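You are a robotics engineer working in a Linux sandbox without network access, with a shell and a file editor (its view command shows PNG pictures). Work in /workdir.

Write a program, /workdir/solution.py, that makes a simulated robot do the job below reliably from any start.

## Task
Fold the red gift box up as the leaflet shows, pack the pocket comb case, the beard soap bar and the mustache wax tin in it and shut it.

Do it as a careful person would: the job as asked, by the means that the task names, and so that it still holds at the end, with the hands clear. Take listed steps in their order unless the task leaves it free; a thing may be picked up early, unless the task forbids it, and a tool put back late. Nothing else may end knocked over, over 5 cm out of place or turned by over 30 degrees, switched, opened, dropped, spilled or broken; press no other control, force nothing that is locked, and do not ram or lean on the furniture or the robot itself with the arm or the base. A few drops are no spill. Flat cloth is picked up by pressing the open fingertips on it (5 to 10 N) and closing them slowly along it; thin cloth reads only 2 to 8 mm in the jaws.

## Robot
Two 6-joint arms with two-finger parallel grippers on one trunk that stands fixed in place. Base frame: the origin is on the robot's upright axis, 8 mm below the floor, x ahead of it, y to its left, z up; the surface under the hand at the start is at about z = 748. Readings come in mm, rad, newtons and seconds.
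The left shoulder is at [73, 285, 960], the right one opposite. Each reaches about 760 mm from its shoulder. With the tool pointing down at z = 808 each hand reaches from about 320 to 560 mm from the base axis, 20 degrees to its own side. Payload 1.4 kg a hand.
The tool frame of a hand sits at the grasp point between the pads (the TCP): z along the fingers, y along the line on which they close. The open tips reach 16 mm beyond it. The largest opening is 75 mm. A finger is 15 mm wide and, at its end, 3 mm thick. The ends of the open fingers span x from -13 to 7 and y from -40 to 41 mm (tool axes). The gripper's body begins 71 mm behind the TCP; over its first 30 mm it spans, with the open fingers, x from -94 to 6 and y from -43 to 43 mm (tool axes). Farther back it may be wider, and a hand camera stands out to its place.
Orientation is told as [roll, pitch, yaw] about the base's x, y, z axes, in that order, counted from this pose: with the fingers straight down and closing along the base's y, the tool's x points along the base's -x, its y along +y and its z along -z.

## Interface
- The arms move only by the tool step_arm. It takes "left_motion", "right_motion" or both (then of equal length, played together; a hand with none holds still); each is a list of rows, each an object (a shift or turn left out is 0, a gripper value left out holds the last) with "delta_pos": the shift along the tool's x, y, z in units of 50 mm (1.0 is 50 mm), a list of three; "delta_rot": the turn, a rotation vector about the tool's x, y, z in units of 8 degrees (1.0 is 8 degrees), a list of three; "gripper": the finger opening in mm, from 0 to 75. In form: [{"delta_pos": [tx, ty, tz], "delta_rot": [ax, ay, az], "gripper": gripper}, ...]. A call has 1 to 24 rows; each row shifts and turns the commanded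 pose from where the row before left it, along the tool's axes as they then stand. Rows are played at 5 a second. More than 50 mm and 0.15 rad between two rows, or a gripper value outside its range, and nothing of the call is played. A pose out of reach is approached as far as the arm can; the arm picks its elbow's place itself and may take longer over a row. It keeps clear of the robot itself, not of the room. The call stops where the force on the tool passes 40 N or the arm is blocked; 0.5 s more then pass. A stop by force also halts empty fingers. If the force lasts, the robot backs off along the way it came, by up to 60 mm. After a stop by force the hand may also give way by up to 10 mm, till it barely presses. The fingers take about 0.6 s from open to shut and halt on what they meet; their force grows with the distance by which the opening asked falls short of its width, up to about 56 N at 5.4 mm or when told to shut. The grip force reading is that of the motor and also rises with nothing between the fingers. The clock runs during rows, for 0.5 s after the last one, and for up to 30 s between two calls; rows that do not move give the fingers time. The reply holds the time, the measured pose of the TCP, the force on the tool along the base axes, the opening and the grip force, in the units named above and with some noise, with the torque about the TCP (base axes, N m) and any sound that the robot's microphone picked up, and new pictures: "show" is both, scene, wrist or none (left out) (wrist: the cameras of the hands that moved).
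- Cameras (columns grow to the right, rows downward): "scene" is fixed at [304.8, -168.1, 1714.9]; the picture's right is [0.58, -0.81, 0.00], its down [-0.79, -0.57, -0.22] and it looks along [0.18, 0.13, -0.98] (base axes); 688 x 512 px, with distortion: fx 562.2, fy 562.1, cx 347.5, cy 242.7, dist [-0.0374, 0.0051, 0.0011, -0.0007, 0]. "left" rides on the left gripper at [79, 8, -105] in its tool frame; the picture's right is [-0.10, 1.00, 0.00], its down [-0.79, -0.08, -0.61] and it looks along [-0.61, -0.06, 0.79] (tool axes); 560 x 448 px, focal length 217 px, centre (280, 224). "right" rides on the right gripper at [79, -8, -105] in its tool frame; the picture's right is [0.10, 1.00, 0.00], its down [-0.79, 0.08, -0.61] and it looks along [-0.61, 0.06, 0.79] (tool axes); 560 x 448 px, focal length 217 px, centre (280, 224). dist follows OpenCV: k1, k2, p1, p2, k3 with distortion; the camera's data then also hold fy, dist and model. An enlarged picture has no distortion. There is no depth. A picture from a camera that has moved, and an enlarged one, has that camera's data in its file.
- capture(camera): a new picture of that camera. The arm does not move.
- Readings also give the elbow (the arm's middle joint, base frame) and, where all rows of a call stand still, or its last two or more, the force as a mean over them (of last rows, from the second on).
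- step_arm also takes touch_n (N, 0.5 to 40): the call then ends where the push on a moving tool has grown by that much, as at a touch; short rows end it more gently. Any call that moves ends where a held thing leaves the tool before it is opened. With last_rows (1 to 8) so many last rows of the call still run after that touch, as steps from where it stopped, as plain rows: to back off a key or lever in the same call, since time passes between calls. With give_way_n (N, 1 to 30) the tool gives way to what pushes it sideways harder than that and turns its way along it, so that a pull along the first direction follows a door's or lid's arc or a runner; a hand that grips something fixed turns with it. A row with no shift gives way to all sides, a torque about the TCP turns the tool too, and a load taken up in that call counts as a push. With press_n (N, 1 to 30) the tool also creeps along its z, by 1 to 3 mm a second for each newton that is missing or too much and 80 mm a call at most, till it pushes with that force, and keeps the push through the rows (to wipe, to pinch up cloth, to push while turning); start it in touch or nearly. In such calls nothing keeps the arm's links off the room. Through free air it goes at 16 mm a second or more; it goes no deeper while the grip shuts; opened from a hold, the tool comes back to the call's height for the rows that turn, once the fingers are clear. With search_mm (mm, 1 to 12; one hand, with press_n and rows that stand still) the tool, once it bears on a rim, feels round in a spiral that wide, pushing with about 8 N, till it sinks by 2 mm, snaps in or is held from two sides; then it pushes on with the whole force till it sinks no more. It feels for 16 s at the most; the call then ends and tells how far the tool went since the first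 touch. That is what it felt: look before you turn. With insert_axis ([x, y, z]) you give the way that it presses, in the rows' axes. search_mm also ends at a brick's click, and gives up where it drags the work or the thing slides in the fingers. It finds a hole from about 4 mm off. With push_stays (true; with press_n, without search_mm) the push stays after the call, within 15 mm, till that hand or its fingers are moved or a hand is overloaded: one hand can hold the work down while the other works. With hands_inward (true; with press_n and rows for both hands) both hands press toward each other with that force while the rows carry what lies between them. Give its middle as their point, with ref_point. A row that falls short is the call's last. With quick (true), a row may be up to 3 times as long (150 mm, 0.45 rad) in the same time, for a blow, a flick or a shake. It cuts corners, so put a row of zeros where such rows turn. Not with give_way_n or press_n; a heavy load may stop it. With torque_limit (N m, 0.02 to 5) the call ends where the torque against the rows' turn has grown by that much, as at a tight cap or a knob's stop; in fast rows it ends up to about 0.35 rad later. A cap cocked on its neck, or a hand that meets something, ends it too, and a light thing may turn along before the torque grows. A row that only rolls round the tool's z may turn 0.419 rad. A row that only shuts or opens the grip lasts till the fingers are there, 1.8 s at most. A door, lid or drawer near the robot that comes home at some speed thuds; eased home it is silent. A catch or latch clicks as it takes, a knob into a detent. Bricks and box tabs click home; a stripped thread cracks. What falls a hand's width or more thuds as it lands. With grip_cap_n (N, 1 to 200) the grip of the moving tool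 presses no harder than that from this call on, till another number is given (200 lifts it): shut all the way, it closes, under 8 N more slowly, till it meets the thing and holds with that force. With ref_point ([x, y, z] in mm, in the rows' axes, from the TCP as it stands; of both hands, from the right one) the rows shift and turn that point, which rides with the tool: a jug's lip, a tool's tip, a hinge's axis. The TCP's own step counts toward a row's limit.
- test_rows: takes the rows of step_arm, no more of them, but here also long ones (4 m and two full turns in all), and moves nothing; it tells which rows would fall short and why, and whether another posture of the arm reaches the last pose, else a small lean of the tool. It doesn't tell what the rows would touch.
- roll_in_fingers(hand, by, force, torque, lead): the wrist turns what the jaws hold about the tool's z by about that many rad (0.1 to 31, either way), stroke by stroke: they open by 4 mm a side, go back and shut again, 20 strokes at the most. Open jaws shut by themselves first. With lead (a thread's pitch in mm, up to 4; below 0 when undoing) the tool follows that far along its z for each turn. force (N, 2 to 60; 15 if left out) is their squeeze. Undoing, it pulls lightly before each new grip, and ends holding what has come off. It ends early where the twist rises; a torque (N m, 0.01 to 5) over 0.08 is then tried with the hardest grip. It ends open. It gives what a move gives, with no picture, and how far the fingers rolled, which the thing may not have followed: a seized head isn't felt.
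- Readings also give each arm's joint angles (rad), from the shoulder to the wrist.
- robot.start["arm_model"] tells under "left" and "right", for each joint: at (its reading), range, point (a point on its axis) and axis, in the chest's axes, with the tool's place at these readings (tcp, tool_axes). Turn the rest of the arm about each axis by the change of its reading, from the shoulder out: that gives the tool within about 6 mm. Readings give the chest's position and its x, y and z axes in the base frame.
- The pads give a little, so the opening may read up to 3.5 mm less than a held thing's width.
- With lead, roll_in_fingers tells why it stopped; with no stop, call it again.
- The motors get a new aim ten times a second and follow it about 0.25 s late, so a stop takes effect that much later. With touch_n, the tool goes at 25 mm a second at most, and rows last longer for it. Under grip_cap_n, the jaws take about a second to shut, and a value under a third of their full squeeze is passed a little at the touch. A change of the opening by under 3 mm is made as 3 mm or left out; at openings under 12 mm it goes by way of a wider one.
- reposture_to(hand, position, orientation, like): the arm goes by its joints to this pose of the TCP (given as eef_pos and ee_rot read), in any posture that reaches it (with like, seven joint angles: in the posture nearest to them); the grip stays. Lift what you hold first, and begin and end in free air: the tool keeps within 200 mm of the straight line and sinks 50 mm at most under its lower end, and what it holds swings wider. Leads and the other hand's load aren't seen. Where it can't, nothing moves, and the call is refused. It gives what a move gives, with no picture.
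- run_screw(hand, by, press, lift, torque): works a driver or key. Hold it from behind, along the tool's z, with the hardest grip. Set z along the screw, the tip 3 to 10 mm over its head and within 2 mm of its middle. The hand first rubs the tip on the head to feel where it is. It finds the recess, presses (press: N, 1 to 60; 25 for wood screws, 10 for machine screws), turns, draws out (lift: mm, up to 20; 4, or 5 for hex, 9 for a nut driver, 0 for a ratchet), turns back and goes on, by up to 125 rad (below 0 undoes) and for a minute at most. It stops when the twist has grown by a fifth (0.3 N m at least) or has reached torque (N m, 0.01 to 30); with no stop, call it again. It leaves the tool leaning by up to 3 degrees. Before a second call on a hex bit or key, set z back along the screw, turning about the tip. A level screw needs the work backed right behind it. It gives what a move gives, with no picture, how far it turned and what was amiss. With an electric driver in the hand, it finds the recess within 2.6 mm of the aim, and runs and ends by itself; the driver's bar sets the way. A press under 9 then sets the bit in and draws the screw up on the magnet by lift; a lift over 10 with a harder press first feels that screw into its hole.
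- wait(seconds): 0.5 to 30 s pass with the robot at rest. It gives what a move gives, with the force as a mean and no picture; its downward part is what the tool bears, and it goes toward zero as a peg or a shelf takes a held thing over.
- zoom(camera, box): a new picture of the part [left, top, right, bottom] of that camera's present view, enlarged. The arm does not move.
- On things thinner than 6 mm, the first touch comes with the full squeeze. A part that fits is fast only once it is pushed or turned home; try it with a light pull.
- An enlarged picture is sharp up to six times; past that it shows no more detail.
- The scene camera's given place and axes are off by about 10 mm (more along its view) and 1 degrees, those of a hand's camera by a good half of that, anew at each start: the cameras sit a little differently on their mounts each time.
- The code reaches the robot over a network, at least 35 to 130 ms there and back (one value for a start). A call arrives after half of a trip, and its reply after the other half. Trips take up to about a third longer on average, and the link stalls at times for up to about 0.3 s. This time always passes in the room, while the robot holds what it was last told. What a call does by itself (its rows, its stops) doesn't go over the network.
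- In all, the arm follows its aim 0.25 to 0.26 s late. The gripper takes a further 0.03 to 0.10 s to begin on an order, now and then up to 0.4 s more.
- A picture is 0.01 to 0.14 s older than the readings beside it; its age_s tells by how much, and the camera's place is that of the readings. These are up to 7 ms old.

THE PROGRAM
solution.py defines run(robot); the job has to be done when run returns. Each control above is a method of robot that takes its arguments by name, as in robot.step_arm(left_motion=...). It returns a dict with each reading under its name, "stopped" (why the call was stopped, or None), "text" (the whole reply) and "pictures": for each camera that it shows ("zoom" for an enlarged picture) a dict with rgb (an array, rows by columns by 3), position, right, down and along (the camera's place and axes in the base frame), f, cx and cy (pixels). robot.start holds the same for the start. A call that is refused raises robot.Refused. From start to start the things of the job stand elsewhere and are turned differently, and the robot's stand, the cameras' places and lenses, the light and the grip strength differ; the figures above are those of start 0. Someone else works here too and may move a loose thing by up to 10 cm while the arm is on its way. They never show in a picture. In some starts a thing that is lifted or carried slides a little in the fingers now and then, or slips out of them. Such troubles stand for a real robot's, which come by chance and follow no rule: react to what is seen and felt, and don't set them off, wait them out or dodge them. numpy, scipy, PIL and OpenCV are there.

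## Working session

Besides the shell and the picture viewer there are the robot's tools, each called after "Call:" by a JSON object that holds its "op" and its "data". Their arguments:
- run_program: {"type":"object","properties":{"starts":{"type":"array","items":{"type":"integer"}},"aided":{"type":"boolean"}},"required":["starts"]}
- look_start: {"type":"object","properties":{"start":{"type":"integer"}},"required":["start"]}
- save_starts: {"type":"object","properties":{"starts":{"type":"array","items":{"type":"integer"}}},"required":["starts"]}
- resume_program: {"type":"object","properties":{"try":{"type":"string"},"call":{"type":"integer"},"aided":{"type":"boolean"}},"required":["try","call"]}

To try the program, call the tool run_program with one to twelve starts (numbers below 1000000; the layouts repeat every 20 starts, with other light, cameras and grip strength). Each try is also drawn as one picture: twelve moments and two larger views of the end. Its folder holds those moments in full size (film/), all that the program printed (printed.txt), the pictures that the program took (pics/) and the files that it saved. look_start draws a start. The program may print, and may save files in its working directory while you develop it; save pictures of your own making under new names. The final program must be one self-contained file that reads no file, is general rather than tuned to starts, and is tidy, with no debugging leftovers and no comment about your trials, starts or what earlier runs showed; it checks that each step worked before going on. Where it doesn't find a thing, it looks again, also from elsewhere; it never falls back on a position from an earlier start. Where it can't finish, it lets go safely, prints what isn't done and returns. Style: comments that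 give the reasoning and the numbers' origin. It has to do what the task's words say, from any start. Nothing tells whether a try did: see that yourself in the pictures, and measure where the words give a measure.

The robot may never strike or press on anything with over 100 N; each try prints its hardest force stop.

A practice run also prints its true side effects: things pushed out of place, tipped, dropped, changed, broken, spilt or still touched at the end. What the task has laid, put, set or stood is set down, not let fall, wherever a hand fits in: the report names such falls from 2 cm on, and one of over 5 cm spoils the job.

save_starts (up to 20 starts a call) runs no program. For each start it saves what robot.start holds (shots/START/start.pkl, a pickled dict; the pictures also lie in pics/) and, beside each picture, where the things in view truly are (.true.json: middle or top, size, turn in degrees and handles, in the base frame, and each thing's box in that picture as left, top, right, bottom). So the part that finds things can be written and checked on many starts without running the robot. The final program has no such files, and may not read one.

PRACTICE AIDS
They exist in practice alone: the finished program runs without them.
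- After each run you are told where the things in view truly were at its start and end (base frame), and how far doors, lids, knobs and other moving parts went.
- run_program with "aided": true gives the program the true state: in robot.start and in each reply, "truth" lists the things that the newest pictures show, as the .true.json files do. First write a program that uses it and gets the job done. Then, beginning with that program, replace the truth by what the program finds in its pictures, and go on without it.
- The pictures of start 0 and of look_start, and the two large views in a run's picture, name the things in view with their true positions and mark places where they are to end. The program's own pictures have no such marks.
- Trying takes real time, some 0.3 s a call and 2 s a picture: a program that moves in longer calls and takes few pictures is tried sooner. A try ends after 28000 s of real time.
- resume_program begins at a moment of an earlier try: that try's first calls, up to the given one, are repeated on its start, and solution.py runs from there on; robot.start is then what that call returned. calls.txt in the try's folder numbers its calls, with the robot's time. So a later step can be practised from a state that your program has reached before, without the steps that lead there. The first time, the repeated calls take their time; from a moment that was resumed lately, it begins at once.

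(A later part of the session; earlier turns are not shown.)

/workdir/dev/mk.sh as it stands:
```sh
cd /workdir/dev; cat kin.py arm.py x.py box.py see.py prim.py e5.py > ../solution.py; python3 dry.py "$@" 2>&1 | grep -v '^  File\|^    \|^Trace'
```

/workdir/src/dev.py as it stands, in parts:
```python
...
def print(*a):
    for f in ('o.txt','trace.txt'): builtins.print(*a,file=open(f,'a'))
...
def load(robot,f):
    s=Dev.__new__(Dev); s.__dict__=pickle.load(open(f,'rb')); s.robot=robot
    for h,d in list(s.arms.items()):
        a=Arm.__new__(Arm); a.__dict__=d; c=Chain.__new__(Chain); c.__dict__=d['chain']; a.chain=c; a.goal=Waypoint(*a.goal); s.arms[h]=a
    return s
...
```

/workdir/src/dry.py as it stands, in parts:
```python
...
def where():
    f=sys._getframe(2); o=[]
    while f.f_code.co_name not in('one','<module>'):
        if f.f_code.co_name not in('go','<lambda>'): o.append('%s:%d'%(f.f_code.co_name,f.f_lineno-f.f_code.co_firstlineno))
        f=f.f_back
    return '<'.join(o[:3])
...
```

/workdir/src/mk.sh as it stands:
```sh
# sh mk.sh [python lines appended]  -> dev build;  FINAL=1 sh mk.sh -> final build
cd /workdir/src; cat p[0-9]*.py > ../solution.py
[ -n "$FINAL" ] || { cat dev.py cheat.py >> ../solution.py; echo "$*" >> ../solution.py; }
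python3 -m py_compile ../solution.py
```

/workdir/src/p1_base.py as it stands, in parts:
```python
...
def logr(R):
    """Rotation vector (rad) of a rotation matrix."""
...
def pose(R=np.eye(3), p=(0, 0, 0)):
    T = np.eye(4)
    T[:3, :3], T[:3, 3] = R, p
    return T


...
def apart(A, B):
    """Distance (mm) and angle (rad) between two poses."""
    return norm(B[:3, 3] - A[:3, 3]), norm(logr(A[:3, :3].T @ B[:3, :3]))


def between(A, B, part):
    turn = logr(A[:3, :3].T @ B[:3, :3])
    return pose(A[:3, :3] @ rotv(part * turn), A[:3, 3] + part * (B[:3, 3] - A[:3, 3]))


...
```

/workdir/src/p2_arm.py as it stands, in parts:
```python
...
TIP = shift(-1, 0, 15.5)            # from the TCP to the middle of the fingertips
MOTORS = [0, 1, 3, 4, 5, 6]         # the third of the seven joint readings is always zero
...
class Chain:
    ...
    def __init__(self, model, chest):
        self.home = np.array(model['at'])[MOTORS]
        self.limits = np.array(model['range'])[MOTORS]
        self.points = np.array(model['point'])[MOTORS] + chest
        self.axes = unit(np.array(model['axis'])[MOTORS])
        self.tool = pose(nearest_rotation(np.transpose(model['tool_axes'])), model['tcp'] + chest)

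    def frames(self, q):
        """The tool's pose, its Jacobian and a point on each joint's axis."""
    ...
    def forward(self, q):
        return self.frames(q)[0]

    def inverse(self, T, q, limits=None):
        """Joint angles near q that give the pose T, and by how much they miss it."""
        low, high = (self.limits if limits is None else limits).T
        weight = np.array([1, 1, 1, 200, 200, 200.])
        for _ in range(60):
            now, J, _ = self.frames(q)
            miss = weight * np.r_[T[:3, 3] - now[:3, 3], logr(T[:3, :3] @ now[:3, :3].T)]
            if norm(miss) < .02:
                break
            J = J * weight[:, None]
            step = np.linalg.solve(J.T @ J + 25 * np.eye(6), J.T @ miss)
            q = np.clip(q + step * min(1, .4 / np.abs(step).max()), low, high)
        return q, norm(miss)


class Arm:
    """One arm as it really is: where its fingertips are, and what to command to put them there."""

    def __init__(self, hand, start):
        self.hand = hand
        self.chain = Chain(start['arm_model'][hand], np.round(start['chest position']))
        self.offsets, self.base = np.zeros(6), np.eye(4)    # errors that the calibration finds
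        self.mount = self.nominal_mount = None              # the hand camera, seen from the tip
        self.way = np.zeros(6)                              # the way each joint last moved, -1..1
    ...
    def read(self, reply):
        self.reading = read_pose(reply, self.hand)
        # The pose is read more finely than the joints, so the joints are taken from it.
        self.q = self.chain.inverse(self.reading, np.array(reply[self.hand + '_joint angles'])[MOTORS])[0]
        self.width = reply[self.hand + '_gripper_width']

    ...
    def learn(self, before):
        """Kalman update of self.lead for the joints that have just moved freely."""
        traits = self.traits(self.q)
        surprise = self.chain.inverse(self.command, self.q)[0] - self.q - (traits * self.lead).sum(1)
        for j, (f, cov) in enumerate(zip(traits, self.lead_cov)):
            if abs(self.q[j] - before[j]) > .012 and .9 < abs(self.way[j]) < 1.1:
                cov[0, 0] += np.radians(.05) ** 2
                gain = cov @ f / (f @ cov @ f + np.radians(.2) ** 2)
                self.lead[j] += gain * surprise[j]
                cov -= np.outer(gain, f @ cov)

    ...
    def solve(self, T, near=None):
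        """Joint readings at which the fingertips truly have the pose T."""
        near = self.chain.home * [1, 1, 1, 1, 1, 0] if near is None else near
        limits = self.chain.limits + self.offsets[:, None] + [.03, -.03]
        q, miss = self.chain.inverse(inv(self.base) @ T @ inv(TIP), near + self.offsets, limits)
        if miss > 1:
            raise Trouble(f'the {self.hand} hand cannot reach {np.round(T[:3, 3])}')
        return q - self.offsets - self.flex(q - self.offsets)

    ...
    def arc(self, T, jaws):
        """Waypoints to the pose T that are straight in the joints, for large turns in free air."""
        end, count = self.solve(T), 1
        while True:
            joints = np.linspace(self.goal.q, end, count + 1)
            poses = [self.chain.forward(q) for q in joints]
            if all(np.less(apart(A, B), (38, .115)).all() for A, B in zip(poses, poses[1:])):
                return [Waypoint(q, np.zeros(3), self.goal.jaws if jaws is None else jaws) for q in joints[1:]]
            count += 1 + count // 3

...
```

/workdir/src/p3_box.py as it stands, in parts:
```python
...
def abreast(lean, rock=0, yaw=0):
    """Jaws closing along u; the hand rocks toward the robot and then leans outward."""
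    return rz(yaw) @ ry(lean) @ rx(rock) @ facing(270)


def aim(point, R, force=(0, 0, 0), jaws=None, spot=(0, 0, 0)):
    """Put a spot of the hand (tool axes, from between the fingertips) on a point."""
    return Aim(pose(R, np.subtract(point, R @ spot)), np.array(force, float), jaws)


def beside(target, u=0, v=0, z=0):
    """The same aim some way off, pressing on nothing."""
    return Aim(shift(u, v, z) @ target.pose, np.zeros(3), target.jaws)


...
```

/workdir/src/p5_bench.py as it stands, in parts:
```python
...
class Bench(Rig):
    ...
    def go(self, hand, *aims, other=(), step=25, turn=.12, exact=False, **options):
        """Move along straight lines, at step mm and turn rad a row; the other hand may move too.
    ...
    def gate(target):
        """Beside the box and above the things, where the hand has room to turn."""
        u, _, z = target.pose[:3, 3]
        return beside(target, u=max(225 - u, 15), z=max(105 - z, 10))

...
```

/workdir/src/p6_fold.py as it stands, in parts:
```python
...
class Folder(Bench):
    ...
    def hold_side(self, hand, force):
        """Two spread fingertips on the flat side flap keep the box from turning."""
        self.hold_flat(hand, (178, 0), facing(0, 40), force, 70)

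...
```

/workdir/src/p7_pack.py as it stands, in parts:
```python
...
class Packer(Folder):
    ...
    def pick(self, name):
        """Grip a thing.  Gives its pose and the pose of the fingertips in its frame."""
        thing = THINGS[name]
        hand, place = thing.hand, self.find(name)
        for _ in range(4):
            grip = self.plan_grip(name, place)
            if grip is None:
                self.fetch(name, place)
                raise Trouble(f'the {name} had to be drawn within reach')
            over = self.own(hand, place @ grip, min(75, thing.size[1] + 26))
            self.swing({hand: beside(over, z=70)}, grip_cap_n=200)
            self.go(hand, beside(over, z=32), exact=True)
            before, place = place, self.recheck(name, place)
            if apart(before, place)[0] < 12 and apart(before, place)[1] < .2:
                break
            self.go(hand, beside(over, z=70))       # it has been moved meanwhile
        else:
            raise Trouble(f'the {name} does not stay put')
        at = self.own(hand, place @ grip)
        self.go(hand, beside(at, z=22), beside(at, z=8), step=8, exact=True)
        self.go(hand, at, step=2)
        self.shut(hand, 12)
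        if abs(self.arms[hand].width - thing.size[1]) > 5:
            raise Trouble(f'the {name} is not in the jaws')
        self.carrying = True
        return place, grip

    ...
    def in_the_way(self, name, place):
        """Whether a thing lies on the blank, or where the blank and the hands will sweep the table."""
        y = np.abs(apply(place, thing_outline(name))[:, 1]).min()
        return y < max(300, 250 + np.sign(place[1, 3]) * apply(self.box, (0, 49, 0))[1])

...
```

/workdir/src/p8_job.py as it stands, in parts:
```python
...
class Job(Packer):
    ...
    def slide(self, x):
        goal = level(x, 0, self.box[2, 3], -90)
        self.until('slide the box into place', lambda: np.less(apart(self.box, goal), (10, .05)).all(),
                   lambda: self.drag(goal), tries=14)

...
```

```bash
cd /workdir/src && cat dev.py cheat.py dry.py
```

```text
# ======================= development layer (never part of the final file) =======================
import pickle,builtins,sys,time,traceback
np.set_printoptions(suppress=True,precision=1,linewidth=200)
def print(*a):
    for f in ('o.txt','trace.txt'): builtins.print(*a,file=open(f,'a'))
def trace(*a): builtins.print(*a,file=open('trace.txt','a'))
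GEO=pickle.load(open('/workdir/dev/truthgeo.pkl','rb'))[0]
FULL={'comb case':'pocket comb case','soap bar':'beard soap bar','wax tin':'mustache wax tin'}
def short(k): return ''.join({'left':'L','right':'R','front':'f','back':'b','lid':'l','tuck':'tk','front_ear':'fe','back_ear':'be','outer':'o','top':'t','inner':'i','wing':'w'}[w] for w in k.split())
def tkey(n): return n.replace('lid wing','wing').replace('wall top','top').replace(' wall','').replace(' ear','_ear').replace(' flap','')
def tfolds(s):
    T={tkey(n[13:]):t for n,t in s.truth.items() if 'now' in t}; A={n:t['now'] for n,t in T.items()}
    def tilt(n):
        a=s.box[:3,:3].T@T[n]['axis']*(1 if 'left' in n else -1); return np.degrees(np.arctan2(a[2],a[1]))
    for n in T:
        if 'back_ear' in n: A.setdefault('back',tilt(n))
        if 'front_ear' in n: A.setdefault('front',-tilt(n))
    for n in T:
        if 'wing' in n: A.setdefault('lid',(tilt(n)+90)%360-90-A.get('back',91 if s.folds['back']>60 else s.folds['back']))
    return A
def tbox(s):
    X=[];Y=[];yaw=None
    for n,t in s.truth.items():
        if n=='red gift box': X.append([0,0]);Y.append(t['centre'][:2]); yaw=t['yaw']; s.__dict__.setdefault('tz',t['foot_top_z'][0])
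        if n[13:] in ('front wall','back wall','left outer wall','right outer wall'): X.append(GEO[n[13:]+':pivot']);Y.append(t['pivot'][:2])
    if yaw is None: return None
    X=np.array(X);Y=np.array(Y);a=X-X.mean(0);b=Y-Y.mean(0); c,n=cos_sin(yaw)
    R=rz(np.degrees(np.arctan2((a[:,0]*b[:,1]-a[:,1]*b[:,0]).sum()+3000*n,(a*b).sum()+3000*c)))
    return s.G@pose(R,np.r_[Y.mean(0)-R[:2,:2]@X.mean(0),s.tz])
def titem(s,n):
    t=s.truth.get(FULL[n]); return None if t is None else s.G@level(*t['centre'][:2],t['foot_top_z'][0],t['yaw'])
def rel(A,B): D=inv(A)@B; return np.r_[D[:2,3],yaw_of(D)]
class Dev(Job):
    G=np.eye(4); calls=0; truth={}; shown={}; nview=0; tag=''; CHEAT=()
    def call(s,control,**a):
        r=Job.call(s,control,**a); s.calls+=1; s.reply={k:v for k,v in r.items() if k!='pictures'}
        new={t['name']:t for t in r.get('truth',[])}; s.truth={**s.truth,**new} if control=='zoom' else new
        for l in r['text'].split('\n'):
            if l.startswith(('stopped','heard')) or 'out of reach' in l: (trace if 'held thing' in l and not s.carrying else print)('  !!',s.calls,where(),l[:170].replace('; the commanded pose is now the measured one',''))
        return r
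    def state(s,hands):
        B=tbox(s); A=tfolds(s); ch={k:v for k,v in A.items() if abs(v-s.shown.get(k,0))>1.5}; s.shown={**s.shown,**ch}
        trace(s.calls,where(),*['%s%s g%.0f F%s'%(h[0].upper(),s.own(h,s.arms[h].tip()).pose[:3,3],s.arms[h].width,np.int32(np.round((inv(s.box@MIRROR[h]))[:3,:3]@s.reply.get(h+'_wrist_force',(0,0,0))))) for h in hands],
            '' if B is None or np.abs(rel(s.box,B)).max()<1.5 else 'box%s'%rel(s.box,B),*['%s=%.0f'%(short(k),v) for k,v in sorted(ch.items())],
            *['%s%s t%s'%(n[:4],np.int32(np.round(apply(inv(s.arms[THINGS[n].hand].tip())@s.G,s.truth[FULL[n]]['centre']))),s.truth[FULL[n]].get('tilt')) for n in THINGS if s.carrying and FULL[n] in s.truth and norm(titem(s,n)[:3,3]-s.arms[THINGS[n].hand].tip()[:3,3])<40])
    def go(s,hand,*a,**k): Job.go(s,hand,*a,**k); s.state([hand]+[OTHER[hand]]*bool(k.get('other')))
    def wait(s,t): Job.wait(s,t); s.state([])
    def log(s,cam,v):
        pic=s.lastpic; pickle.dump(dict(call=s.calls,cam=cam,by=where(),pic={**pic,'rgb':cv2.imencode('.jpg',pic['rgb'],[1,96,cv2.IMWRITE_JPEG_SAMPLING_FACTOR,cv2.IMWRITE_JPEG_SAMPLING_FACTOR_444])[1]},T=v.T,box=s.box,G=s.G,truth=s.truth,tips={h:a.tip() for h,a in s.arms.items()},widths={h:a.width for h,a in s.arms.items()}),open('views.pkl','ab')); return v
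    def scene_view(s,*a): return s.log('scene',Job.scene_view(s,*a))
    def hand_view(s,h,*a): return s.log(h,Job.hand_view(s,h,*a))
    def calibrate(s):
        Job.calibrate(s); B=tbox(s)
        if B is not None: s.G=s.box@inv(B)
        print('cal',s.calls,'box',s.box[:3,3],'%.0f'%yaw_of(s.box),'gauge',None if B is None else (s.box-B)[:3,3],'leaflet',None if s.leaflet is None else rel(np.eye(4),s.leaflet))
    def inspect(s,creases=(),*a,**k):
        B0,F0=s.box,dict(s.folds); t0=time.process_time(); Job.inspect(s,creases,*a,**k); B=tbox(s); A=tfolds(s); o=''
        if B is not None:
            if 'box' in s.CHEAT: s.box=B; A=tfolds(s)
            else: o='err%s'%rel(B,s.box) if np.abs(rel(B,s.box)).max()>1.2 else ''
        if 'folds' in s.CHEAT: s.folds.update(A)
        pickle.dump(dict(call=s.calls,creases=creases,box0=B0,folds0=F0,box=s.box,folds=dict(s.folds),tbox=B,tfolds=A,tag=s.tag,latched=dict(s.latched)),open('insp.pkl','ab'))
        print(s.calls,s.tag,'mv%s'%rel(B0,s.box) if np.abs(rel(B0,s.box)).max()>2.5 else '',o,*['%s=%.0f%s'%(short(k),v,'(%.0f)'%A[k] if abs(A.get(k,v)-v)>4 else '') for k,v in sorted(s.folds.items()) if abs(v-F0[k])>2.5 or k in creases or abs(A.get(k,v)-v)>8 and k[-3:] not in('top','ner')])
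    def save(s,name):
        d={k:v for k,v in s.__dict__.items() if k not in('robot','views','lastpic')}; d['arms']={h:{**a.__dict__,'goal':tuple(a.goal),'chain':a.chain.__dict__} for h,a in s.arms.items()}; d['way_out']={}
        pickle.dump(d,open(name+'.pkl','wb')); print('--',name,s.calls)
def where():
    f=sys._getframe(1)
    while f and (f.f_code.co_name in ('call','play','go','wait','state','swing','settle','log','scene_view','hand_view','<listcomp>','<lambda>','enter','leave')): f=f.f_back
    return '%s:%d'%(f.f_code.co_name,f.f_lineno-f.f_code.co_firstlineno) if f else '?'
_vi=View.__init__
def _v(s,p,T): Dev.lastpic=p; _vi(s,p,T)
View.__init__=_v
def _tagged(n):
    f=getattr(Job,n)
    def g(s,*a,**k): s.tag=n+''.join(' '+x[:4] for x in a if isinstance(x,str)); return f(s,*a,**k)
    setattr(Dev,n,g)
for _n in 'drag put_aside pack pop_wing raise_back pop_front stand_back flatten_wing stand_front fold_back_ear fold_front_ear pop_side raise_side crease_ridge roll_side fold_wing fold_tuck lower_lid tuck_in press_lid'.split(): _tagged(_n)
def load(robot,f):
    s=Dev.__new__(Dev); s.__dict__=pickle.load(open(f,'rb')); s.robot=robot
    for h,d in list(s.arms.items()):
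        a=Arm.__new__(Arm); a.__dict__=d; c=Chain.__new__(Chain); c.__dict__=d['chain']; a.chain=c; a.goal=Waypoint(*a.goal); s.arms[h]=a
    return s
RESUME=UNTIL=None
def run(robot):
    steps=Job.STEPS; t0=time.time()
    if RESUME: s=load(robot,'/workdir/runs/%s/%s.pkl'%RESUME); steps=steps[steps.index(RESUME[1])+1:]
    else: s=Dev(robot)
    try:
        for step in steps:
            getattr(s,step)(); s.save(step)
            if step==UNTIL: break
        else: print('DONE')
    except (Trouble,Failure) as e: print('FAILED',s.calls,repr(e),[f'{f.name}:{f.lineno}' for f in traceback.extract_tb(e.__traceback__)][1:])
    except Exception: print('CRASH',traceback.format_exc())
    print('real %.0f s'%(time.time()-t0))
def _find(s,n):
    s.park(); s.scene_view(); T=titem(s,n)
    if T is None: raise Failure('not seen '+n)
    s.scene_view(T[:3,3],110); s.places[n]=T; return T
def _re(s,n,p):
    s.hand_view(THINGS[n].hand,p[:3,3],130); T=titem(s,n)
    if T is None: raise Trouble('gone')
    if apart(p,T)[0]>3: print('  moved',n,rel(p,T))
    return T
def _packed(s,n):
    s.withdraw(); s.scene_view(s.box[:3,3],110); T=titem(s,n)
    if T is not None and abs(rel(s.box,T)[0])<90: print('  ',n,rel(s.box,T),s.truth[FULL[n]].get('tilt')); return True
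Dev.find=_find; Dev.recheck=_re; Dev.is_packed=_packed; Dev.held_view=lambda s,n:s.hand_view(THINGS[n].hand,s.arms[THINGS[n].hand].tip()[:3,3],90)
Dev.CHEAT=('box','folds')
# offline check of each fold: reach, trunk, arm gap, card hits in transit, room needed ahead
import sys,os; sys.path.insert(0,'/workdir/dev'); import viz,fast,glob,numpy as np
exec(''.join(open(f).read() for f in sorted(glob.glob('/workdir/src/p[0-9]*.py'))))
def where():
    f=sys._getframe(2); o=[]
    while f.f_code.co_name not in('one','<module>'):
        if f.f_code.co_name not in('go','<lambda>'): o.append('%s:%d'%(f.f_code.co_name,f.f_lineno-f.f_code.co_firstlineno))
        f=f.f_back
    return '<'.join(o[:3])
class R: start=viz.ST
class D(Job):
    def parts(s,h):
        a=s.arms[h]; return viz.hand(a.tip(),a.goal.jaws,h)+viz.links(h,a.q+a.flex(a.q))
    def play(s,paths,**o):
        w=where(); n=max(map(len,paths.values())); ang={k.replace('_',' '):v for k,v in s.folds.items()}; transit=any(t in w for t in('enter','swing','withdraw','hold_'))
        def rec(k,v,*i):
            if v<s.m.get(k,(999,))[0]: s.m[k]=(round(v),w,*i)
        for k in range(n):
            for h,p in paths.items():
                a=s.arms[h]
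                if p: a.goal=p[min(k,len(p)-1)]; a.q=a.goal.q; a.width=a.goal.jaws if not s.grab else s.grab
                m=np.degrees(np.abs(a.q[:,None]-a.chain.limits).min(1)); rec('joint',m.min(),m.argmin()+1)
            if k%3==2 or k==n-1:
                pp={h:s.parts(h) for h in HANDS}; rec('gap',*viz.mind(pp['left'],pp['right']))
                for h in paths:
                    a=s.arms[h]; P=np.vstack(pp[h][:-2]); rec('body',np.hypot(np.maximum(P[:,0]-130,0),np.maximum(P[:,2]-830,0)).min()-42,h[0])
                    rec('low',min(Q[:,2].min() for Q in pp[h][2:4]+pp[h][6:])-740); Q=apply(inv(s.box),P); Q=Q[Q[:,2]<265]; i=(Q[:,1]-.55*Q[:,2]).argmax(); rec('ahead',-(Q[i,1]-.55*Q[i,2]),np.int32(Q[i]))
                    L=Q[Q[:,2]<30]
                    if len(L): rec('wide',-np.abs(L[:,0]).max())
                    if transit and a.goal.force[2]>-1 and n>1 and (k>2 or 'leave' not in w): rec('card',*fast.full(h,inv(s.box)@a.tip(),int(a.goal.jaws),ang,B=s.box,P=pp[h])[2],h[0],k,n)
    def settle(s,h): pass
    def wait(s,t): pass
    def find(s,n): return level(400,-400 if THINGS[n].hand=='right' else 400,740,-60)
    def recheck(s,n,p): s.grab=THINGS[n].size[1]; return p
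    def held_view(s,*a): pass
    def check_grip(s,n,g): return g
def seq(L):
    O=OTHER[L]; S=[('pop_wing',L,dict(wing=29)),('raise_back',L,dict(back=30)),('pop_front',L,dict(front=32)),('stand_back',L,dict(back=93,back_ear=-20)),('flatten_wing',L,dict(wing=0)),('stand_front',L,dict(front=93,front_ear=-20))]
    for h in L,O: S+=[('fold_back_ear',h,dict(back_ear=93)),('fold_front_ear',h,dict(front_ear=93))]
    for h in HANDS: S+=[('pop_side',h,dict(top=8,inner=24,back=89,front=89)),('raise_side',h,dict(outer=46,inner=33)),('crease_ridge',h,dict(top=50,inner=30)),('roll_side',h,dict(outer=90,top=90,inner=90))]
    return S+[('pack',n,{}) for n in THINGS]+[('fold_wing',h,dict(wing=92)) for h in HANDS]+[('fold_tuck',L,dict(tuck=77)),('lower_lid',L,dict(lid=50)),('tuck_in',L,dict(lid=74,tuck=101)),('press_lid',L,dict(lid=90,tuck=90))]
def one(i,x,y=0,L='right',yaw=-90):
    s=D(R); s.box=level(x,y,740,yaw); S=seq(L); s.m={}; s.grab=0
    for n,h,d in S[:i]: s.folds.update({crease(h,k):v for k,v in d.items()})
    s.swing(dict.fromkeys(HANDS,s.LOOKOUT),level(385,y,740,-90)); s.m={}; n,h,d=S[i]
    try: getattr(s,n)(h); s.folds.update({crease(h,k):v for k,v in d.items()}); s.withdraw(); e=''
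    except Trouble as t: e=str(t)+str([f'{f.name}:{f.line[:50]}' for f in __import__('traceback').extract_tb(t.__traceback__)[1:3]])
    lim=dict(joint=5,gap=22,body=10,low=12,card=6)
    return f'{i} {n} {h[0]} x{x} ahead{-s.m.get("ahead",[0])[0]}{s.m.get("ahead",[0])[-1]} wide{-s.m.get("wide",[0])[0]} body{s.m.get("body",[0])[0]} '+' '.join(f'{k}{v}' for k,v in s.m.items() if v[0]<lim.get(k,-999)).replace('np.int64','')+' '+e
if __name__=='__main__':
    import multiprocessing as mp
    J=eval(sys.argv[1]) if len(sys.argv)>1 else [(i,330 if i<2 else 385) for i in range(len(seq('right')))]
    with mp.Pool(2) as p: print(*p.starmap(one,J,1),sep='\n')
```

```bash
cd /workdir/src && sed -n 115,140p p6_fold.py; ls /workdir/dev /workdir/runs | head -80; cat /workdir/dev/lv.py; df -h /workdir | tail -1; cat /workdir/shots/0/pics/*scene*.true.json | head -c 2500
```

```text
            return aim(point, R, (0, -push * s, push * c), 0, (3, 0, 0))

        self.enter(hand, beside(finger(start), 100))
        self.go(hand, finger(start))
        self.go(hand, *[finger(a, np.interp(a, (60, 100, 138, 156), (0, 1.5, 2, 7)))
                        for a in np.linspace(start + 5, 156, 15)], step=12)
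        self.wait(10)
        back = [finger(a, returning=True) for a in (145, 130, 115, 100, 85)]
        self.go(hand, *back, beside(back[-1], 112), step=15)

    def flatten_wing(self, hand):
        """Bend the handle flat again: it would be in the way of the hands."""
        self.hold_side(OTHER[hand], 16)
        start, back, lid = (self.angle(hand, name) for name in ('wing', 'back', 'lid'))

        def grip(wing, out=14, jaws=None, forward=2):   # erring forward does not undo the back wall
            T = panel('wing', back=back + forward, lid=lid, wing=wing)
            return Aim(T @ pose(abreast(90, 0, 40), (80 + out, 160 + out / 2, 1)), np.zeros(3), jaws)

        self.enter(hand, grip(start, 90, 35))
        self.go(hand, grip(start), exact=True)
        self.go(hand, *[grip(start, jaws=0)] * 6, *[grip(a, forward=6) for a in np.linspace(start, -12, 5)], grip_cap_n=25)
        self.wait(6)
        self.go(hand, grip(0, forward=4), grip(0, jaws=30), grip(0), grip(0, 80))

    def stand_front(self, hand):
/workdir/dev:
arm.py
body.pkl
body.py
box.py
cal1.py
cal2.pkl
cal2.py
cal3.py
cal4.pkl
cal4.py
cal5.py
cal6.py
cal7.py
dry.py
e1.py
e2.py
e3.py
e4.py
e5.py
e6.py
fast.py
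fine.py
geo.py
kin.py
last.sh
lay.py
lay2.py
lf.py
lv.py
mk.sh
mont.py
ovl.py
p1.py
par.pkl
par2.pkl
prim.py
r1.py
r2.py
r3.py
r4.py
r5.py
r6.py
r7.py
r8.py
sc2.pkl
see.py
srch.py
stiff.py
t1.py
top.py
truthgeo.pkl
viz.py
wr.py
x.py

/workdir/runs:
002_start1
003_start9
004_start9
005_start2
005_start4
006_start2
007_start2
008_start2
009_start2
010_start2
011_start2
012_start2
013_start2
014_start2
015_start2
016_start2
017_start2
018_start2
019_start2
020_start2
021_start2
022_start2
023_start2
# load logged views
import pickle,cv2,sys,numpy as np,builtins,os
sys.path.insert(0,'/workdir/dev')
from kin import *
for f in ('arm','x','box','see'): exec(open(f'/workdir/dev/{f}.py').read())
print=builtins.print
def views(run):
    f=open(f'/workdir/runs/{run}/views.pkl','rb');D=[]
    while True:
        try:
            c=pickle.load(f); c['pic']['rgb']=cv2.imdecode(c['pic']['rgb'],1); D.append(c)
        except EOFError: return D
def sheet(ims,c,w=None,name='a'):
    if w: ims=[cv2.resize(i,(w,int(w*.8)),interpolation=cv2.INTER_AREA) for i in ims]
    while len(ims)%c: ims.append(ims[0]*0)
    cv2.imwrite(f'/workdir/v/{name}.png',np.vstack([np.hstack(ims[i:i+c]) for i in range(0,len(ims),c)])[...,::-1])
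/dev/vda        252G  3.2G   79G   4% /
{"time_s": 0.0, "things": [{"name": "red gift box", "centre": [396.0, -114.0, 749.0], "size": [176.0, 112.0, 2.0], "yaw": -63.0, "tilt": 0, "foot_top_z": [748.0, 750.0], "box": [292, 266, 404, 346]}, {"name": "pocket comb case", "centre": [626.0, -272.0, 756.0], "size": [105.0, 34.0, 16.0], "yaw": -112.0, "tilt": 0, "foot_top_z": [748.0, 764.0], "box": [473, 220, 525, 281]}, {"name": "red gift box inside", "top": [400.0, -112.0, 750.0], "size": [137.0, 86.0], "yaw": -63.0}, {"name": "beard soap bar", "centre": [349.0, -385.0, 757.0], "size": [72.0, 46.0, 19.0], "yaw": 56.0, "tilt": 0, "foot_top_z": [748.0, 767.0]}, {"name": "mustache wax tin", "centre": [573.0, 156.0, 757.0], "size": [51.0, 51.0, 18.0], "yaw": 122.0, "tilt": 0, "foot_top_z": [748.0, 766.0], "box": [271, 124, 299, 152]}, {"name": "red gift box left wall top", "centre": [330.0, 19.0, 749.0], "moves": "turns", "axis": [0.89, 0.45, 0.0], "pivot": [331.0, 17.0, 749.0], "now": 0.0, "shut_open": [90.0, 0.0]}, {"name": "red gift box left inner wall", "centre": [316.0, 47.0, 749.0], "handles": [[306.0, 66.0, 749.0]], "moves": "turns", "axis": [0.89, 0.45, 0.0], "pivot": [329.0, 21.0, 749.0], "now": 0.0, "shut_open": [90.0, 0.0], "box": [224, 293, 261, 319]}, {"name": "red gift box left front ear", "centre": [272.0, -52.0, 749.0], "handles": [[267.0, -33.0, 749.0]], "moves": "turns", "axis": [0.89, 0.45, 0.0], "pivot": [281.0, -75.0, 749.0], "now": -0.0, "shut_open": [90.0, 0.0], "box": [259, 326, 293, 363]}, {"name": "red gift box left outer wall", "centre": [344.0, -9.0, 749.0], "moves": "turns", "axis": [0.89, 0.45, 0.0], "pivot": [357.0, -35.0, 749.0], "now": -0.0, "shut_open": [90.0, 0.0], "box": [264, 283, 300, 329]}, {"name": "red gift box left back ear", "centre": [421.0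, 22.0, 749.0], "handles": [[409.0, 38.0, 749.0]], "moves": "turns", "axis": [0.89, 0.45, 0.0], "pivot": [434.0, 1.0, 749.0], "now": 0.0, "shut_open": [90.0, 0.0], "box": [306, 233, 310, 248]}, {"name": "red gift box front wall", "centre": [320.0, -152.0, 749.0], "moves": "turns", "axis": [-0.45, 0.89, 0.0], "pivot": [346.0, -139.0, 749.0], "now": 0.0, "shut_open": [90.0, 0.0], "box": [287, 329, 394, 381]}, {"name": "red gift box right front ear", "centre": [371.0, -250.0, 749.0], "handles": [[383.0, -266.0, 749.0]], "moves": "turns", "axis": [-0.89, -0.45, 0.0], "pivot": [358.0, -229.0, 749.0], "now": -0.0, "shut_open": [90.0, 0.0], "box": [389, 347, 410, 379]}, {"name": "red gift box back wall", "centre": [472.0, -76.0, 749
```

```bash
cd /workdir/src && python3 - <<'E'
s=open('p5_bench.py').read()
s=s.replace("""        u, _, z = target.pose[:3, 3]
        return beside(target, u=max(225 - u, 15), z=max(105 - z, 10))""","""        u, v, z = target.pose[:3, 3]
        return beside(target, max(225 - u, 15), min(0, 20 - v / 2), max(105 - z, 10))""")
open('p5_bench.py','w').write(s)
E
python3 dry.py
```

```text
0 pop_wing r x330 ahead190[ 78 195   9] wide145 body118  
1 raise_back r x330 ahead282[232 330  86] wide218 body68  
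2 pop_front r x385 ahead48[-33  46  -1] wide181 body52 gap(11, 'pop:26<pop_front:3', 7, 6) 
3 stand_back r x385 ahead180[221 226  83] wide330 body118 joint(4, 'stand_back:20', (4)) the right hand cannot reach [ 448. -195.  806.]['withdraw:', 'leave:']
4 flatten_wing r x385 ahead39[-183   37   -1] wide330 body122  
5 stand_front r x385 ahead39[-183   37   -1] wide330 body22  
6 fold_back_ear r x385 ahead163[244 178  28] wide330 body69  
7 fold_front_ear r x385 ahead39[-183   37   -1] wide330 body47  
8 fold_back_ear l x385 ahead143[-259  158   28] wide330 body69  
9 fold_front_ear l x385 ahead39[183  37  -1] wide330 body64  
10 pop_side l x385 ahead-3[41 -2  0] wide222 body41 card(4, 'hold_flat:5<hold_base:1<pop_side:2', '12:tuck', 'r', 6, 7) 
11 raise_side l x385 ahead0[-285    7   13] wide295 body46  
12 crease_ridge l x385 ahead42[-171   69   50] wide330 body81  
13 roll_side l x385 ahead39[183  37  -1] wide330 body44 card(-5, 'hold_wall:5<roll_side:31', '1:left inner', 'l', 12, 13) 
14 pop_side r x385 ahead-3[-41  -2   0] wide222 body41  
15 raise_side r x385 ahead0[285   7  13] wide295 body46  
16 crease_ridge r x385 ahead42[171  69  50] wide0 body48 card(5, 'hold_wall:5<hold_any_side:2<crease_ridge:3', '0:left inner', 'l', 2, 3) 
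17 roll_side r x385 ahead18[-191   47   54] wide128 body44 card(-5, 'hold_wall:5<roll_side:31', '5:right inner', 'r', 12, 13) 
18 pack c x385 ahead53[436 103  92] wide422 body96  
19 pack s x385 ahead58[433 109  92] wide425 body96  
20 pack w x385 ahead46[-415   52   11] wide444 body42  
21 fold_wing l x385 ahead27[-272   97  128] wide0 body122  
22 fold_wing r x385 ahead27[272  97 128] wide0 body122  
23 fold_tuck r x385 ahead-2[-191   27   54] wide0 body28 card(5, 'hold_wall:5<fold_tuck:3', '0:left inner', 'l', 2, 3) 
24 lower_lid r x385 ahead15[ 61 123 198] wide0 body20 joint(4, 'swing:1<enter:1<lower_lid:4', (4)) card(5, 'hold_wall:5<lower_lid:3', '0:left inner', 'l', 2, 3) 
25 tuck_in r x385 ahead87[ 38 187 182] wide14 body75  
26 press_lid r x385 ahead-62[  1 -28  60] wide0 body122  
```

```bash
cd /workdir/src && python3 - <<'E'
s=open('p2_arm.py').read()
a=s.index("    def inverse("); b=s.index("class Arm:")
s=s[:a]+'''    def inverse(self, T, q, limits=None):
        """Joint angles near q that give the pose T.  At a joint's limit, the place is kept before the turn."""
        low, high = (self.limits if limits is None else limits).T
        weight = np.array([6, 6, 6, 200, 200, 200.])
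        for _ in range(60):
            now, J, _ = self.frames(q)
            miss = weight * np.r_[T[:3, 3] - now[:3, 3], logr(T[:3, :3] @ now[:3, :3].T)]
            J = J * weight[:, None]
            step = np.linalg.solve(J.T @ J + 100 * np.eye(6), J.T @ miss)
            J[:, np.where(step < 0, q <= low, q >= high)] = 0
            step = np.linalg.solve(J.T @ J + 100 * np.eye(6), J.T @ miss)
            if norm(step) < 2e-5:
                break
            q = np.clip(q + step * min(1, .4 / np.abs(step).max()), low, high)
        return q


'''+s[b:]
s=s.replace("[MOTORS])[0]","[MOTORS])").replace("self.chain.inverse(self.command, self.q)[0]","self.chain.inverse(self.command, self.q)")
s=s.replace('''        q, miss = self.chain.inverse(inv(self.base) @ T @ inv(TIP), near + self.offsets, limits)
        if miss > 1:
''','''        tool = inv(self.base) @ T @ inv(TIP)
        q = self.chain.inverse(tool, near + self.offsets, limits)
        if not alike(self.chain.forward(q), tool, 1.5, .1):
''')
s=s.replace("np.less(apart(A, B), (38, .115)).all()","alike(A, B, 38, .115)")
open('p2_arm.py','w').write(s)
s=open('p1_base.py').read()
s=s.replace('''def between(''','''def alike(A, B, distance, angle):
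    return np.less(apart(A, B), (distance, angle)).all()


def between(''')
open('p1_base.py','w').write(s)
s=open('p8_job.py').read()
s=s.replace("np.less(apart(self.box, goal), (10, .05)).all()","alike(self.box, goal, 10, .05)")
open('p8_job.py','w').write(s)
s=open('p7_pack.py').read()
s=s.replace("apart(before, place)[0] < 12 and apart(before, place)[1] < .2","alike(before, place, 12, .2)")
open('p7_pack.py','w').write(s)
s=open('p6_fold.py').read()
s=s.replace("self.go(hand, *back, beside(back[-1], 112), step=15)","self.go(hand, *back, beside(back[-1], 85), aim((230, 45, 110), abreast(60, 10)), step=15)")
open('p6_fold.py','w').write(s)
E
python3 dry.py | awk 'length>75'; python3 - <<'E'
import json,glob
for i in range(20):
    T={}
    for f in glob.glob(f'/workdir/shots/{i}/pics/*.true.json'):
        for t in json.load(open(f))['things']: T[t['name']]=t
    print(i,*[f"{n.split()[1][:4]}({T[n]['centre'][0]:.0f},{T[n]['centre'][1]:.0f},{T[n]['yaw']:.0f})" if n in T else '-' for n in ('red gift box','pocket comb case','beard soap bar','mustache wax tin')], [n for n in T if 'gift' not in n and n not in ('pocket comb case','beard soap bar','mustache wax tin')])
E
```

```text
2 pop_front r x385 ahead48[-33  46  -1] wide181 body52 gap(11, 'pop:26<pop_front:3', 7, 6) 
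10 pop_side l x385 ahead-3[41 -2  0] wide222 body41 card(4, 'hold_flat:5<hold_base:1<pop_side:2', '12:tuck', 'r', 6, 7) 
13 roll_side l x385 ahead39[183  37  -1] wide330 body44 card(-5, 'hold_wall:5<roll_side:31', '1:left inner', 'l', 12, 13) 
16 crease_ridge r x385 ahead42[171  69  50] wide0 body48 card(5, 'hold_wall:5<hold_any_side:2<crease_ridge:3', '0:left inner', 'l', 2, 3) 
17 roll_side r x385 ahead18[-191   47   54] wide128 body44 card(-5, 'hold_wall:5<roll_side:31', '5:right inner', 'r', 12, 13) 
23 fold_tuck r x385 ahead-2[-191   27   54] wide0 body28 card(5, 'hold_wall:5<fold_tuck:3', '0:left inner', 'l', 2, 3) 
24 lower_lid r x385 ahead15[ 61 123 198] wide0 body20 joint(4, 'swing:1<enter:1<lower_lid:4', (4)) card(5, 'hold_wall:5<lower_lid:3', '0:left inner', 'l', 2, 3) 
0 gift(396,-114,-63) comb(626,-272,-112) soap(349,-385,56) wax(573,156,122) []
1 gift(290,-95,-98) comb(489,-337,-169) soap(489,-420,154) wax(392,210,49) []
2 gift(294,-11,-96) comb(451,-274,103) soap(376,-442,-41) wax(416,338,178) []
3 gift(444,45,85) comb(342,-272,20) soap(234,-167,-73) wax(283,230,34) []
4 gift(353,-10,-66) comb(558,-299,145) soap(425,-281,122) wax(389,324,-144) []
5 gift(305,-30,-110) comb(344,-309,-39) soap(491,-230,-38) wax(349,317,9) []
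6 gift(292,-52,-46) comb(551,-173,141) soap(529,-365,-5) wax(248,356,-156) []
7 gift(339,69,-112) comb(513,-251,-8) soap(342,-277,-62) wax(469,218,-138) []
8 gift(429,-61,-110) comb(557,-470,-111) soap(263,-482,108) wax(470,219,149) []
9 gift(417,44,-138) comb(534,-263,2) soap(413,-228,131) wax(418,331,18) []
10 gift(346,60,-110) comb(451,-203,-157) soap(345,-346,-72) wax(405,336,-1) []
11 gift(309,-145,-131) comb(465,-308,-64) soap(317,-315,86) wax(392,194,111) []
12 gift(315,-67,-98) comb(261,-258,-108) soap(401,-245,18) wax(325,319,-61) []
13 gift(328,72,-101) comb(502,-202,141) soap(301,-310,112) wax(292,377,29) []
14 gift(298,-159,-97) comb(478,-444,73) soap(292,-422,68) wax(326,195,-111) []
15 gift(421,48,8) comb(533,-148,154) soap(408,-253,-169) wax(220,203,91) []
16 gift(409,-161,-93) comb(537,-378,-38) soap(374,-323,-62) wax(380,244,-89) []
17 gift(336,39,-112) comb(525,-216,118) soap(420,-346,29) wax(486,344,87) []
18 gift(350,-30,-68) comb(589,-249,133) soap(295,-218,-118) wax(449,312,2) []
19 gift(467,-38,-26) comb(472,-350,34) soap(339,-330,-79) wax(354,196,-78) []
```

```bash
cd /workdir/src && sed -i 's/self.hold_flat(hand, (178, 0), facing(0, 40), force, 70)/self.hold_flat(hand, (178, 0), facing(0, 33), force, 70)/' p6_fold.py && sed -i 's/max(300, 250/max(305, 250/' p7_pack.py && python3 dry.py "[(i,385) for i in (3,4,5,6,7,12,13)]" && sh mk.sh
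```

```text
3 stand_back r x385 ahead180[221 226  83] wide269 body113 card(3, 'leave:3<withdraw:5', '2:left wing', 'l', 5, 12) 
4 flatten_wing r x385 ahead38[-183   37    0] wide200 body122 card(3, 'leave:3<withdraw:5', '2:left wing', 'l', 5, 12) 
5 stand_front r x385 ahead38[-183   37    0] wide200 body22 card(3, 'leave:3<withdraw:5', '2:left wing', 'l', 5, 12) 
6 fold_back_ear r x385 ahead163[244 178  28] wide251 body69 card(4, 'leave:3<withdraw:5', '2:left wing', 'l', 5, 11) 
7 fold_front_ear r x385 ahead38[-183   37    0] wide291 body47 card(4, 'leave:3<withdraw:5', '2:left wing', 'l', 5, 11) 
12 crease_ridge l x385 ahead42[-171   69   50] wide200 body81 card(4, 'hold_flat:5<hold_side:2<hold_any_side:4', '6:right wing', 'r', 2, 3) 
13 roll_side l x385 ahead38[183  37   0] wide200 body44 card(-5, 'hold_wall:5<roll_side:31', '1:left inner', 'l', 12, 13) 
```

Call:
{"op": "run_program", "data": {"starts": [2], "aided": true}}

```text
start 2: the program ran to its end; ended at 268 s after 183 calls; force stops 0; side effects: gift box is still touched; picture: runs/095_start2/film.png
truly, at the start (base frame, mm): red gift box middle [294.0, -11.0, 740.0], turned -96.0 degrees; pocket comb case middle [451.0, -274.0, 747.0], turned 103.0 degrees; red gift box inside top [298.0, -12.0, 741.0], turned -96.0 degrees; beard soap bar middle [376.0, -442.0, 749.0], turned -41.0 degrees; mustache wax tin middle [416.0, 338.0, 748.0], turned 178.0 degrees; red gift box front wall middle [210.0, -2.0, 740.0], turned to 0.0 degrees (shut 90.0, open 0.0); red gift box left outer wall middle [306.0, 106.0, 740.0], turned to -0.0 degrees (shut 90.0, open 0.0); red gift box left front ear middle [223.0, 107.0, 740.0], turned to -0.0 degrees (shut 90.0, open 0.0); red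 gift box left wall top middle [310.0, 137.0, 740.0], turned to 0.0 degrees (shut 90.0, open 0.0); red gift box right wall top middle [279.0, -159.0, 740.0], turned to 0.0 degrees (shut 90.0, open 0.0); red gift box right inner wall middle [276.0, -190.0, 740.0], turned to 0.0 degrees (shut 90.0, open 0.0); red gift box back wall middle [379.0, -20.0, 740.0], turned to -0.0 degrees (shut 90.0, open 0.0); red gift box right outer wall middle [282.0, -128.0, 740.0], turned to -0.0 degrees (shut 90.0, open 0.0); red gift box left back ear middle [389.0, 90.0, 740.0], turned to 0.0 degrees (shut 90.0, open 0.0); red gift box left inner wall middle [313.0, 167.0, 740.0], turned to 0.0 degrees (shut 90.0, open 0.0); red gift box right back ear middle [366.0, -130.0, 740.0], turned to 0.0 degrees (shut 90.0, open 0.0)
truly, at the end (base frame, mm): red gift box middle [397.0, 1.0, 740.0], turned -90.0 degrees; pocket comb case middle [432.0, -369.0, 747.0], turned 133.0 degrees; red gift box inside top [401.0, 1.0, 741.0], turned -90.0 degrees; mustache wax tin middle [416.0, 338.0, 748.0], turned 178.0 degrees; red gift box back wall middle [479.0, 1.0, 754.0], turned to 28.1 degrees (shut 90.0, open 0.0); red gift box left outer wall middle [398.0, 119.0, 740.0], turned to 0.0 degrees (shut 90.0, open 0.0); red gift box left back ear middle [478.0, 111.0, 754.0], turned to 1.3 degrees (shut 90.0, open 0.0); red gift box left wall top middle [398.0, 150.0, 740.0], turned to -0.0 degrees (shut 90.0, open 0.0); red gift box front wall middle [313.0, 2.0, 741.0], turned to 1.1 degrees (shut 90.0, open 0.0); red gift box left front ear middle [315.0, 112.0, 741.0], turned to 1.2 degrees (shut 90.0, open 0.0); red gift box left inner wall middle [399.0, 181.0, 740.0], turned to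 0.0 degrees (shut 90.0, open 0.0); red gift box lid middle [553.0, 0.0, 793.0], turned to -0.1 degrees (shut 90.0, open 0.0); red gift box left lid wing middle [555.0, 102.0, 794.0], turned to 0.1 degrees (shut 90.0, open 0.0); red gift box right outer wall middle [397.0, -116.0, 740.0], turned to 0.0 degrees (shut 90.0, open 0.0); red gift box right back ear middle [477.0, -110.0, 753.0], turned to -0.0 degrees (shut 90.0, open 0.0); red gift box right front ear middle [313.0, -109.0, 741.0], turned to -0.0 degrees (shut 90.0, open 0.0)
truly, parts that move: red gift box front wall turns from 90 (shut) to 0 (open) degrees: 0 at the start, 0 to 2.4 on the way, 1.1 at the end; red gift box left outer wall turns from 90 (shut) to 0 (open) degrees: -0 at the start, -0 to 1.8 on the way, 0 at the end; red gift box left front ear turns from 90 (shut) to 0 (open) degrees: -0 at the start, -0 to 1.6 on the way, 1.2 at the end; red gift box left wall top turns from 90 (shut) to 0 (open) degrees: 0 at the start, 0 to 0 on the way, -0 at the end; red gift box right wall top turns from 90 (shut) to 0 (open) degrees: 0 at the start, -0.1 to 0 on the way, -0 at the end; red gift box right inner wall turns from 90 (shut) to 0 (open) degrees: 0 at the start, 0 to 0.1 on the way, 0 at the end; red gift box back wall turns from 90 (shut) to 0 (open) degrees: -0 at the start, -0 to 64.2 on the way, 28.1 at the end; red gift box right outer wall turns from 90 (shut) to 0 (open) degrees: -0 at the start, -0 to 0.2 on the way, 0 at the end
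```

```bash
cd /workdir/runs/095_start2; cat o.txt; tail -25 trace.txt | cut -c1-200
```

```text
cal 36 box [286.1 -12.8 741.7] -96 gauge [-7.8 -1.8  2.7] leaflet [640.2 -86.3 -91.1]
-- calibrate 36
80 put_aside comb  
-- clear_table 84
96 drag mv[-17.1  48.8   4.9] 
130 pop_wing righ   Rw=32
160 raise_back righ mv[ 4.   0.1 -1.2]  b=30 Rw=26
-- lift_back_wall 160
174 drag mv[-6.9 51.1  2.2] 
CRASH Traceback (most recent call last):
  File "solution.py", line 1700, in run
    getattr(s,step)(); s.save(step)
    ~~~~~~~~~~~~~~~^^
  File "solution.py", line 1547, in lift_front_wall
    self.bend(self.lead, self.pop_front, 'front', 22, tries=5)
    ~~~~~~~~~^^^^^^^^^^^^^^^^^^^^^^^^^^^^^^^^^^^^^^^^^^^^^^^^^
  File "solution.py", line 1518, in bend
    self.until(f'fold the {key}', lambda: self.folds[key] >= least, lambda: action(hand),
    ~~~~~~~~~~^^^^^^^^^^^^^^^^^^^^^^^^^^^^^^^^^^^^^^^^^^^^^^^^^^^^^^^^^^^^^^^^^^^^^^^^^^^
               [key] + [crease(hand, other) for other in also], tries)
               ^^^^^^^^^^^^^^^^^^^^^^^^^^^^^^^^^^^^^^^^^^^^^^^^^^^^^^^
  File "solution.py", line 1506, in until
    action()
    ~~~~~~^^
  File "solution.py", line 1518, in <lambda>
    self.until(f'fold the {key}', lambda: self.folds[key] >= least, lambda: action(hand),
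                                                                            ~~~~~~^^^^^^
  File "solution.py", line 1685, in g
    def g(s,*a,**k): s.tag=n+''.join(' '+x[:4] for x in a if isinstance(x,str)); return f(s,*a,**k)
                                                                                        ~^^^^^^^^^^
  File "solution.py", line 998, in pop_front
    self.pop(hand, holder, (50, -113.4), 270, 57.4, 20, strokes[self.angle(hand, 'front') > 12:])
                                                        ~~~~~~~^^^^^^^^^^^^^^^^^^^^^^^^^^^^^^^^^
TypeError: slice indices must be integers or None or have an __index__ method

real 255 s
    getattr(s,step)(); s.save(step)
    ~~~~~~~~~~~~~~~^^
  File "solution.py", line 1547, in lift_front_wall
    self.bend(self.lead, self.pop_front, 'front', 22, tries=5)
    ~~~~~~~~~^^^^^^^^^^^^^^^^^^^^^^^^^^^^^^^^^^^^^^^^^^^^^^^^^
  File "solution.py", line 1518, in bend
    self.until(f'fold the {key}', lambda: self.folds[key] >= least, lambda: action(hand),
    ~~~~~~~~~~^^^^^^^^^^^^^^^^^^^^^^^^^^^^^^^^^^^^^^^^^^^^^^^^^^^^^^^^^^^^^^^^^^^^^^^^^^^
               [key] + [crease(hand, other) for other in also], tries)
               ^^^^^^^^^^^^^^^^^^^^^^^^^^^^^^^^^^^^^^^^^^^^^^^^^^^^^^^
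  File "solution.py", line 1506, in until
    action()
    ~~~~~~^^
  File "solution.py", line 1518, in <lambda>
    self.until(f'fold the {key}', lambda: self.folds[key] >= least, lambda: action(hand),
                                                                            ~~~~~~^^^^^^
  File "solution.py", line 1685, in g
    def g(s,*a,**k): s.tag=n+''.join(' '+x[:4] for x in a if isinstance(x,str)); return f(s,*a,**k)
                                                                                        ~^^^^^^^^^^
  File "solution.py", line 998, in pop_front
    self.pop(hand, holder, (50, -113.4), 270, 57.4, 20, strokes[self.angle(hand, 'front') > 12:])
                                                        ~~~~~~~^^^^^^^^^^^^^^^^^^^^^^^^^^^^^^^^^
TypeError: slice indices must be integers or None or have an __index__ method

real 255 s
```

```bash
cd /workdir/src && sed -i -E 's/strokes\[(self[^]]* > 12):\]/strokes[int(\1):]/; s/facing\(0, 33\), force, 70\)/facing(0, 35), force, 70, clear=(20, -8, 30))/' p6_fold.py && grep -n "strokes\[" p6_fold.py | wc -l; python3 dry.py "[(i,385) for i in (3,12)]" && sh mk.sh
```

```text
3
3 stand_back r x385 ahead180[221 226  83] wide269 body113 card(5, 'leave:3<withdraw:5', '2:left wing', 'l', 5, 12) 
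12 crease_ridge l x385 ahead42[-171   69   50] wide204 body81  
```

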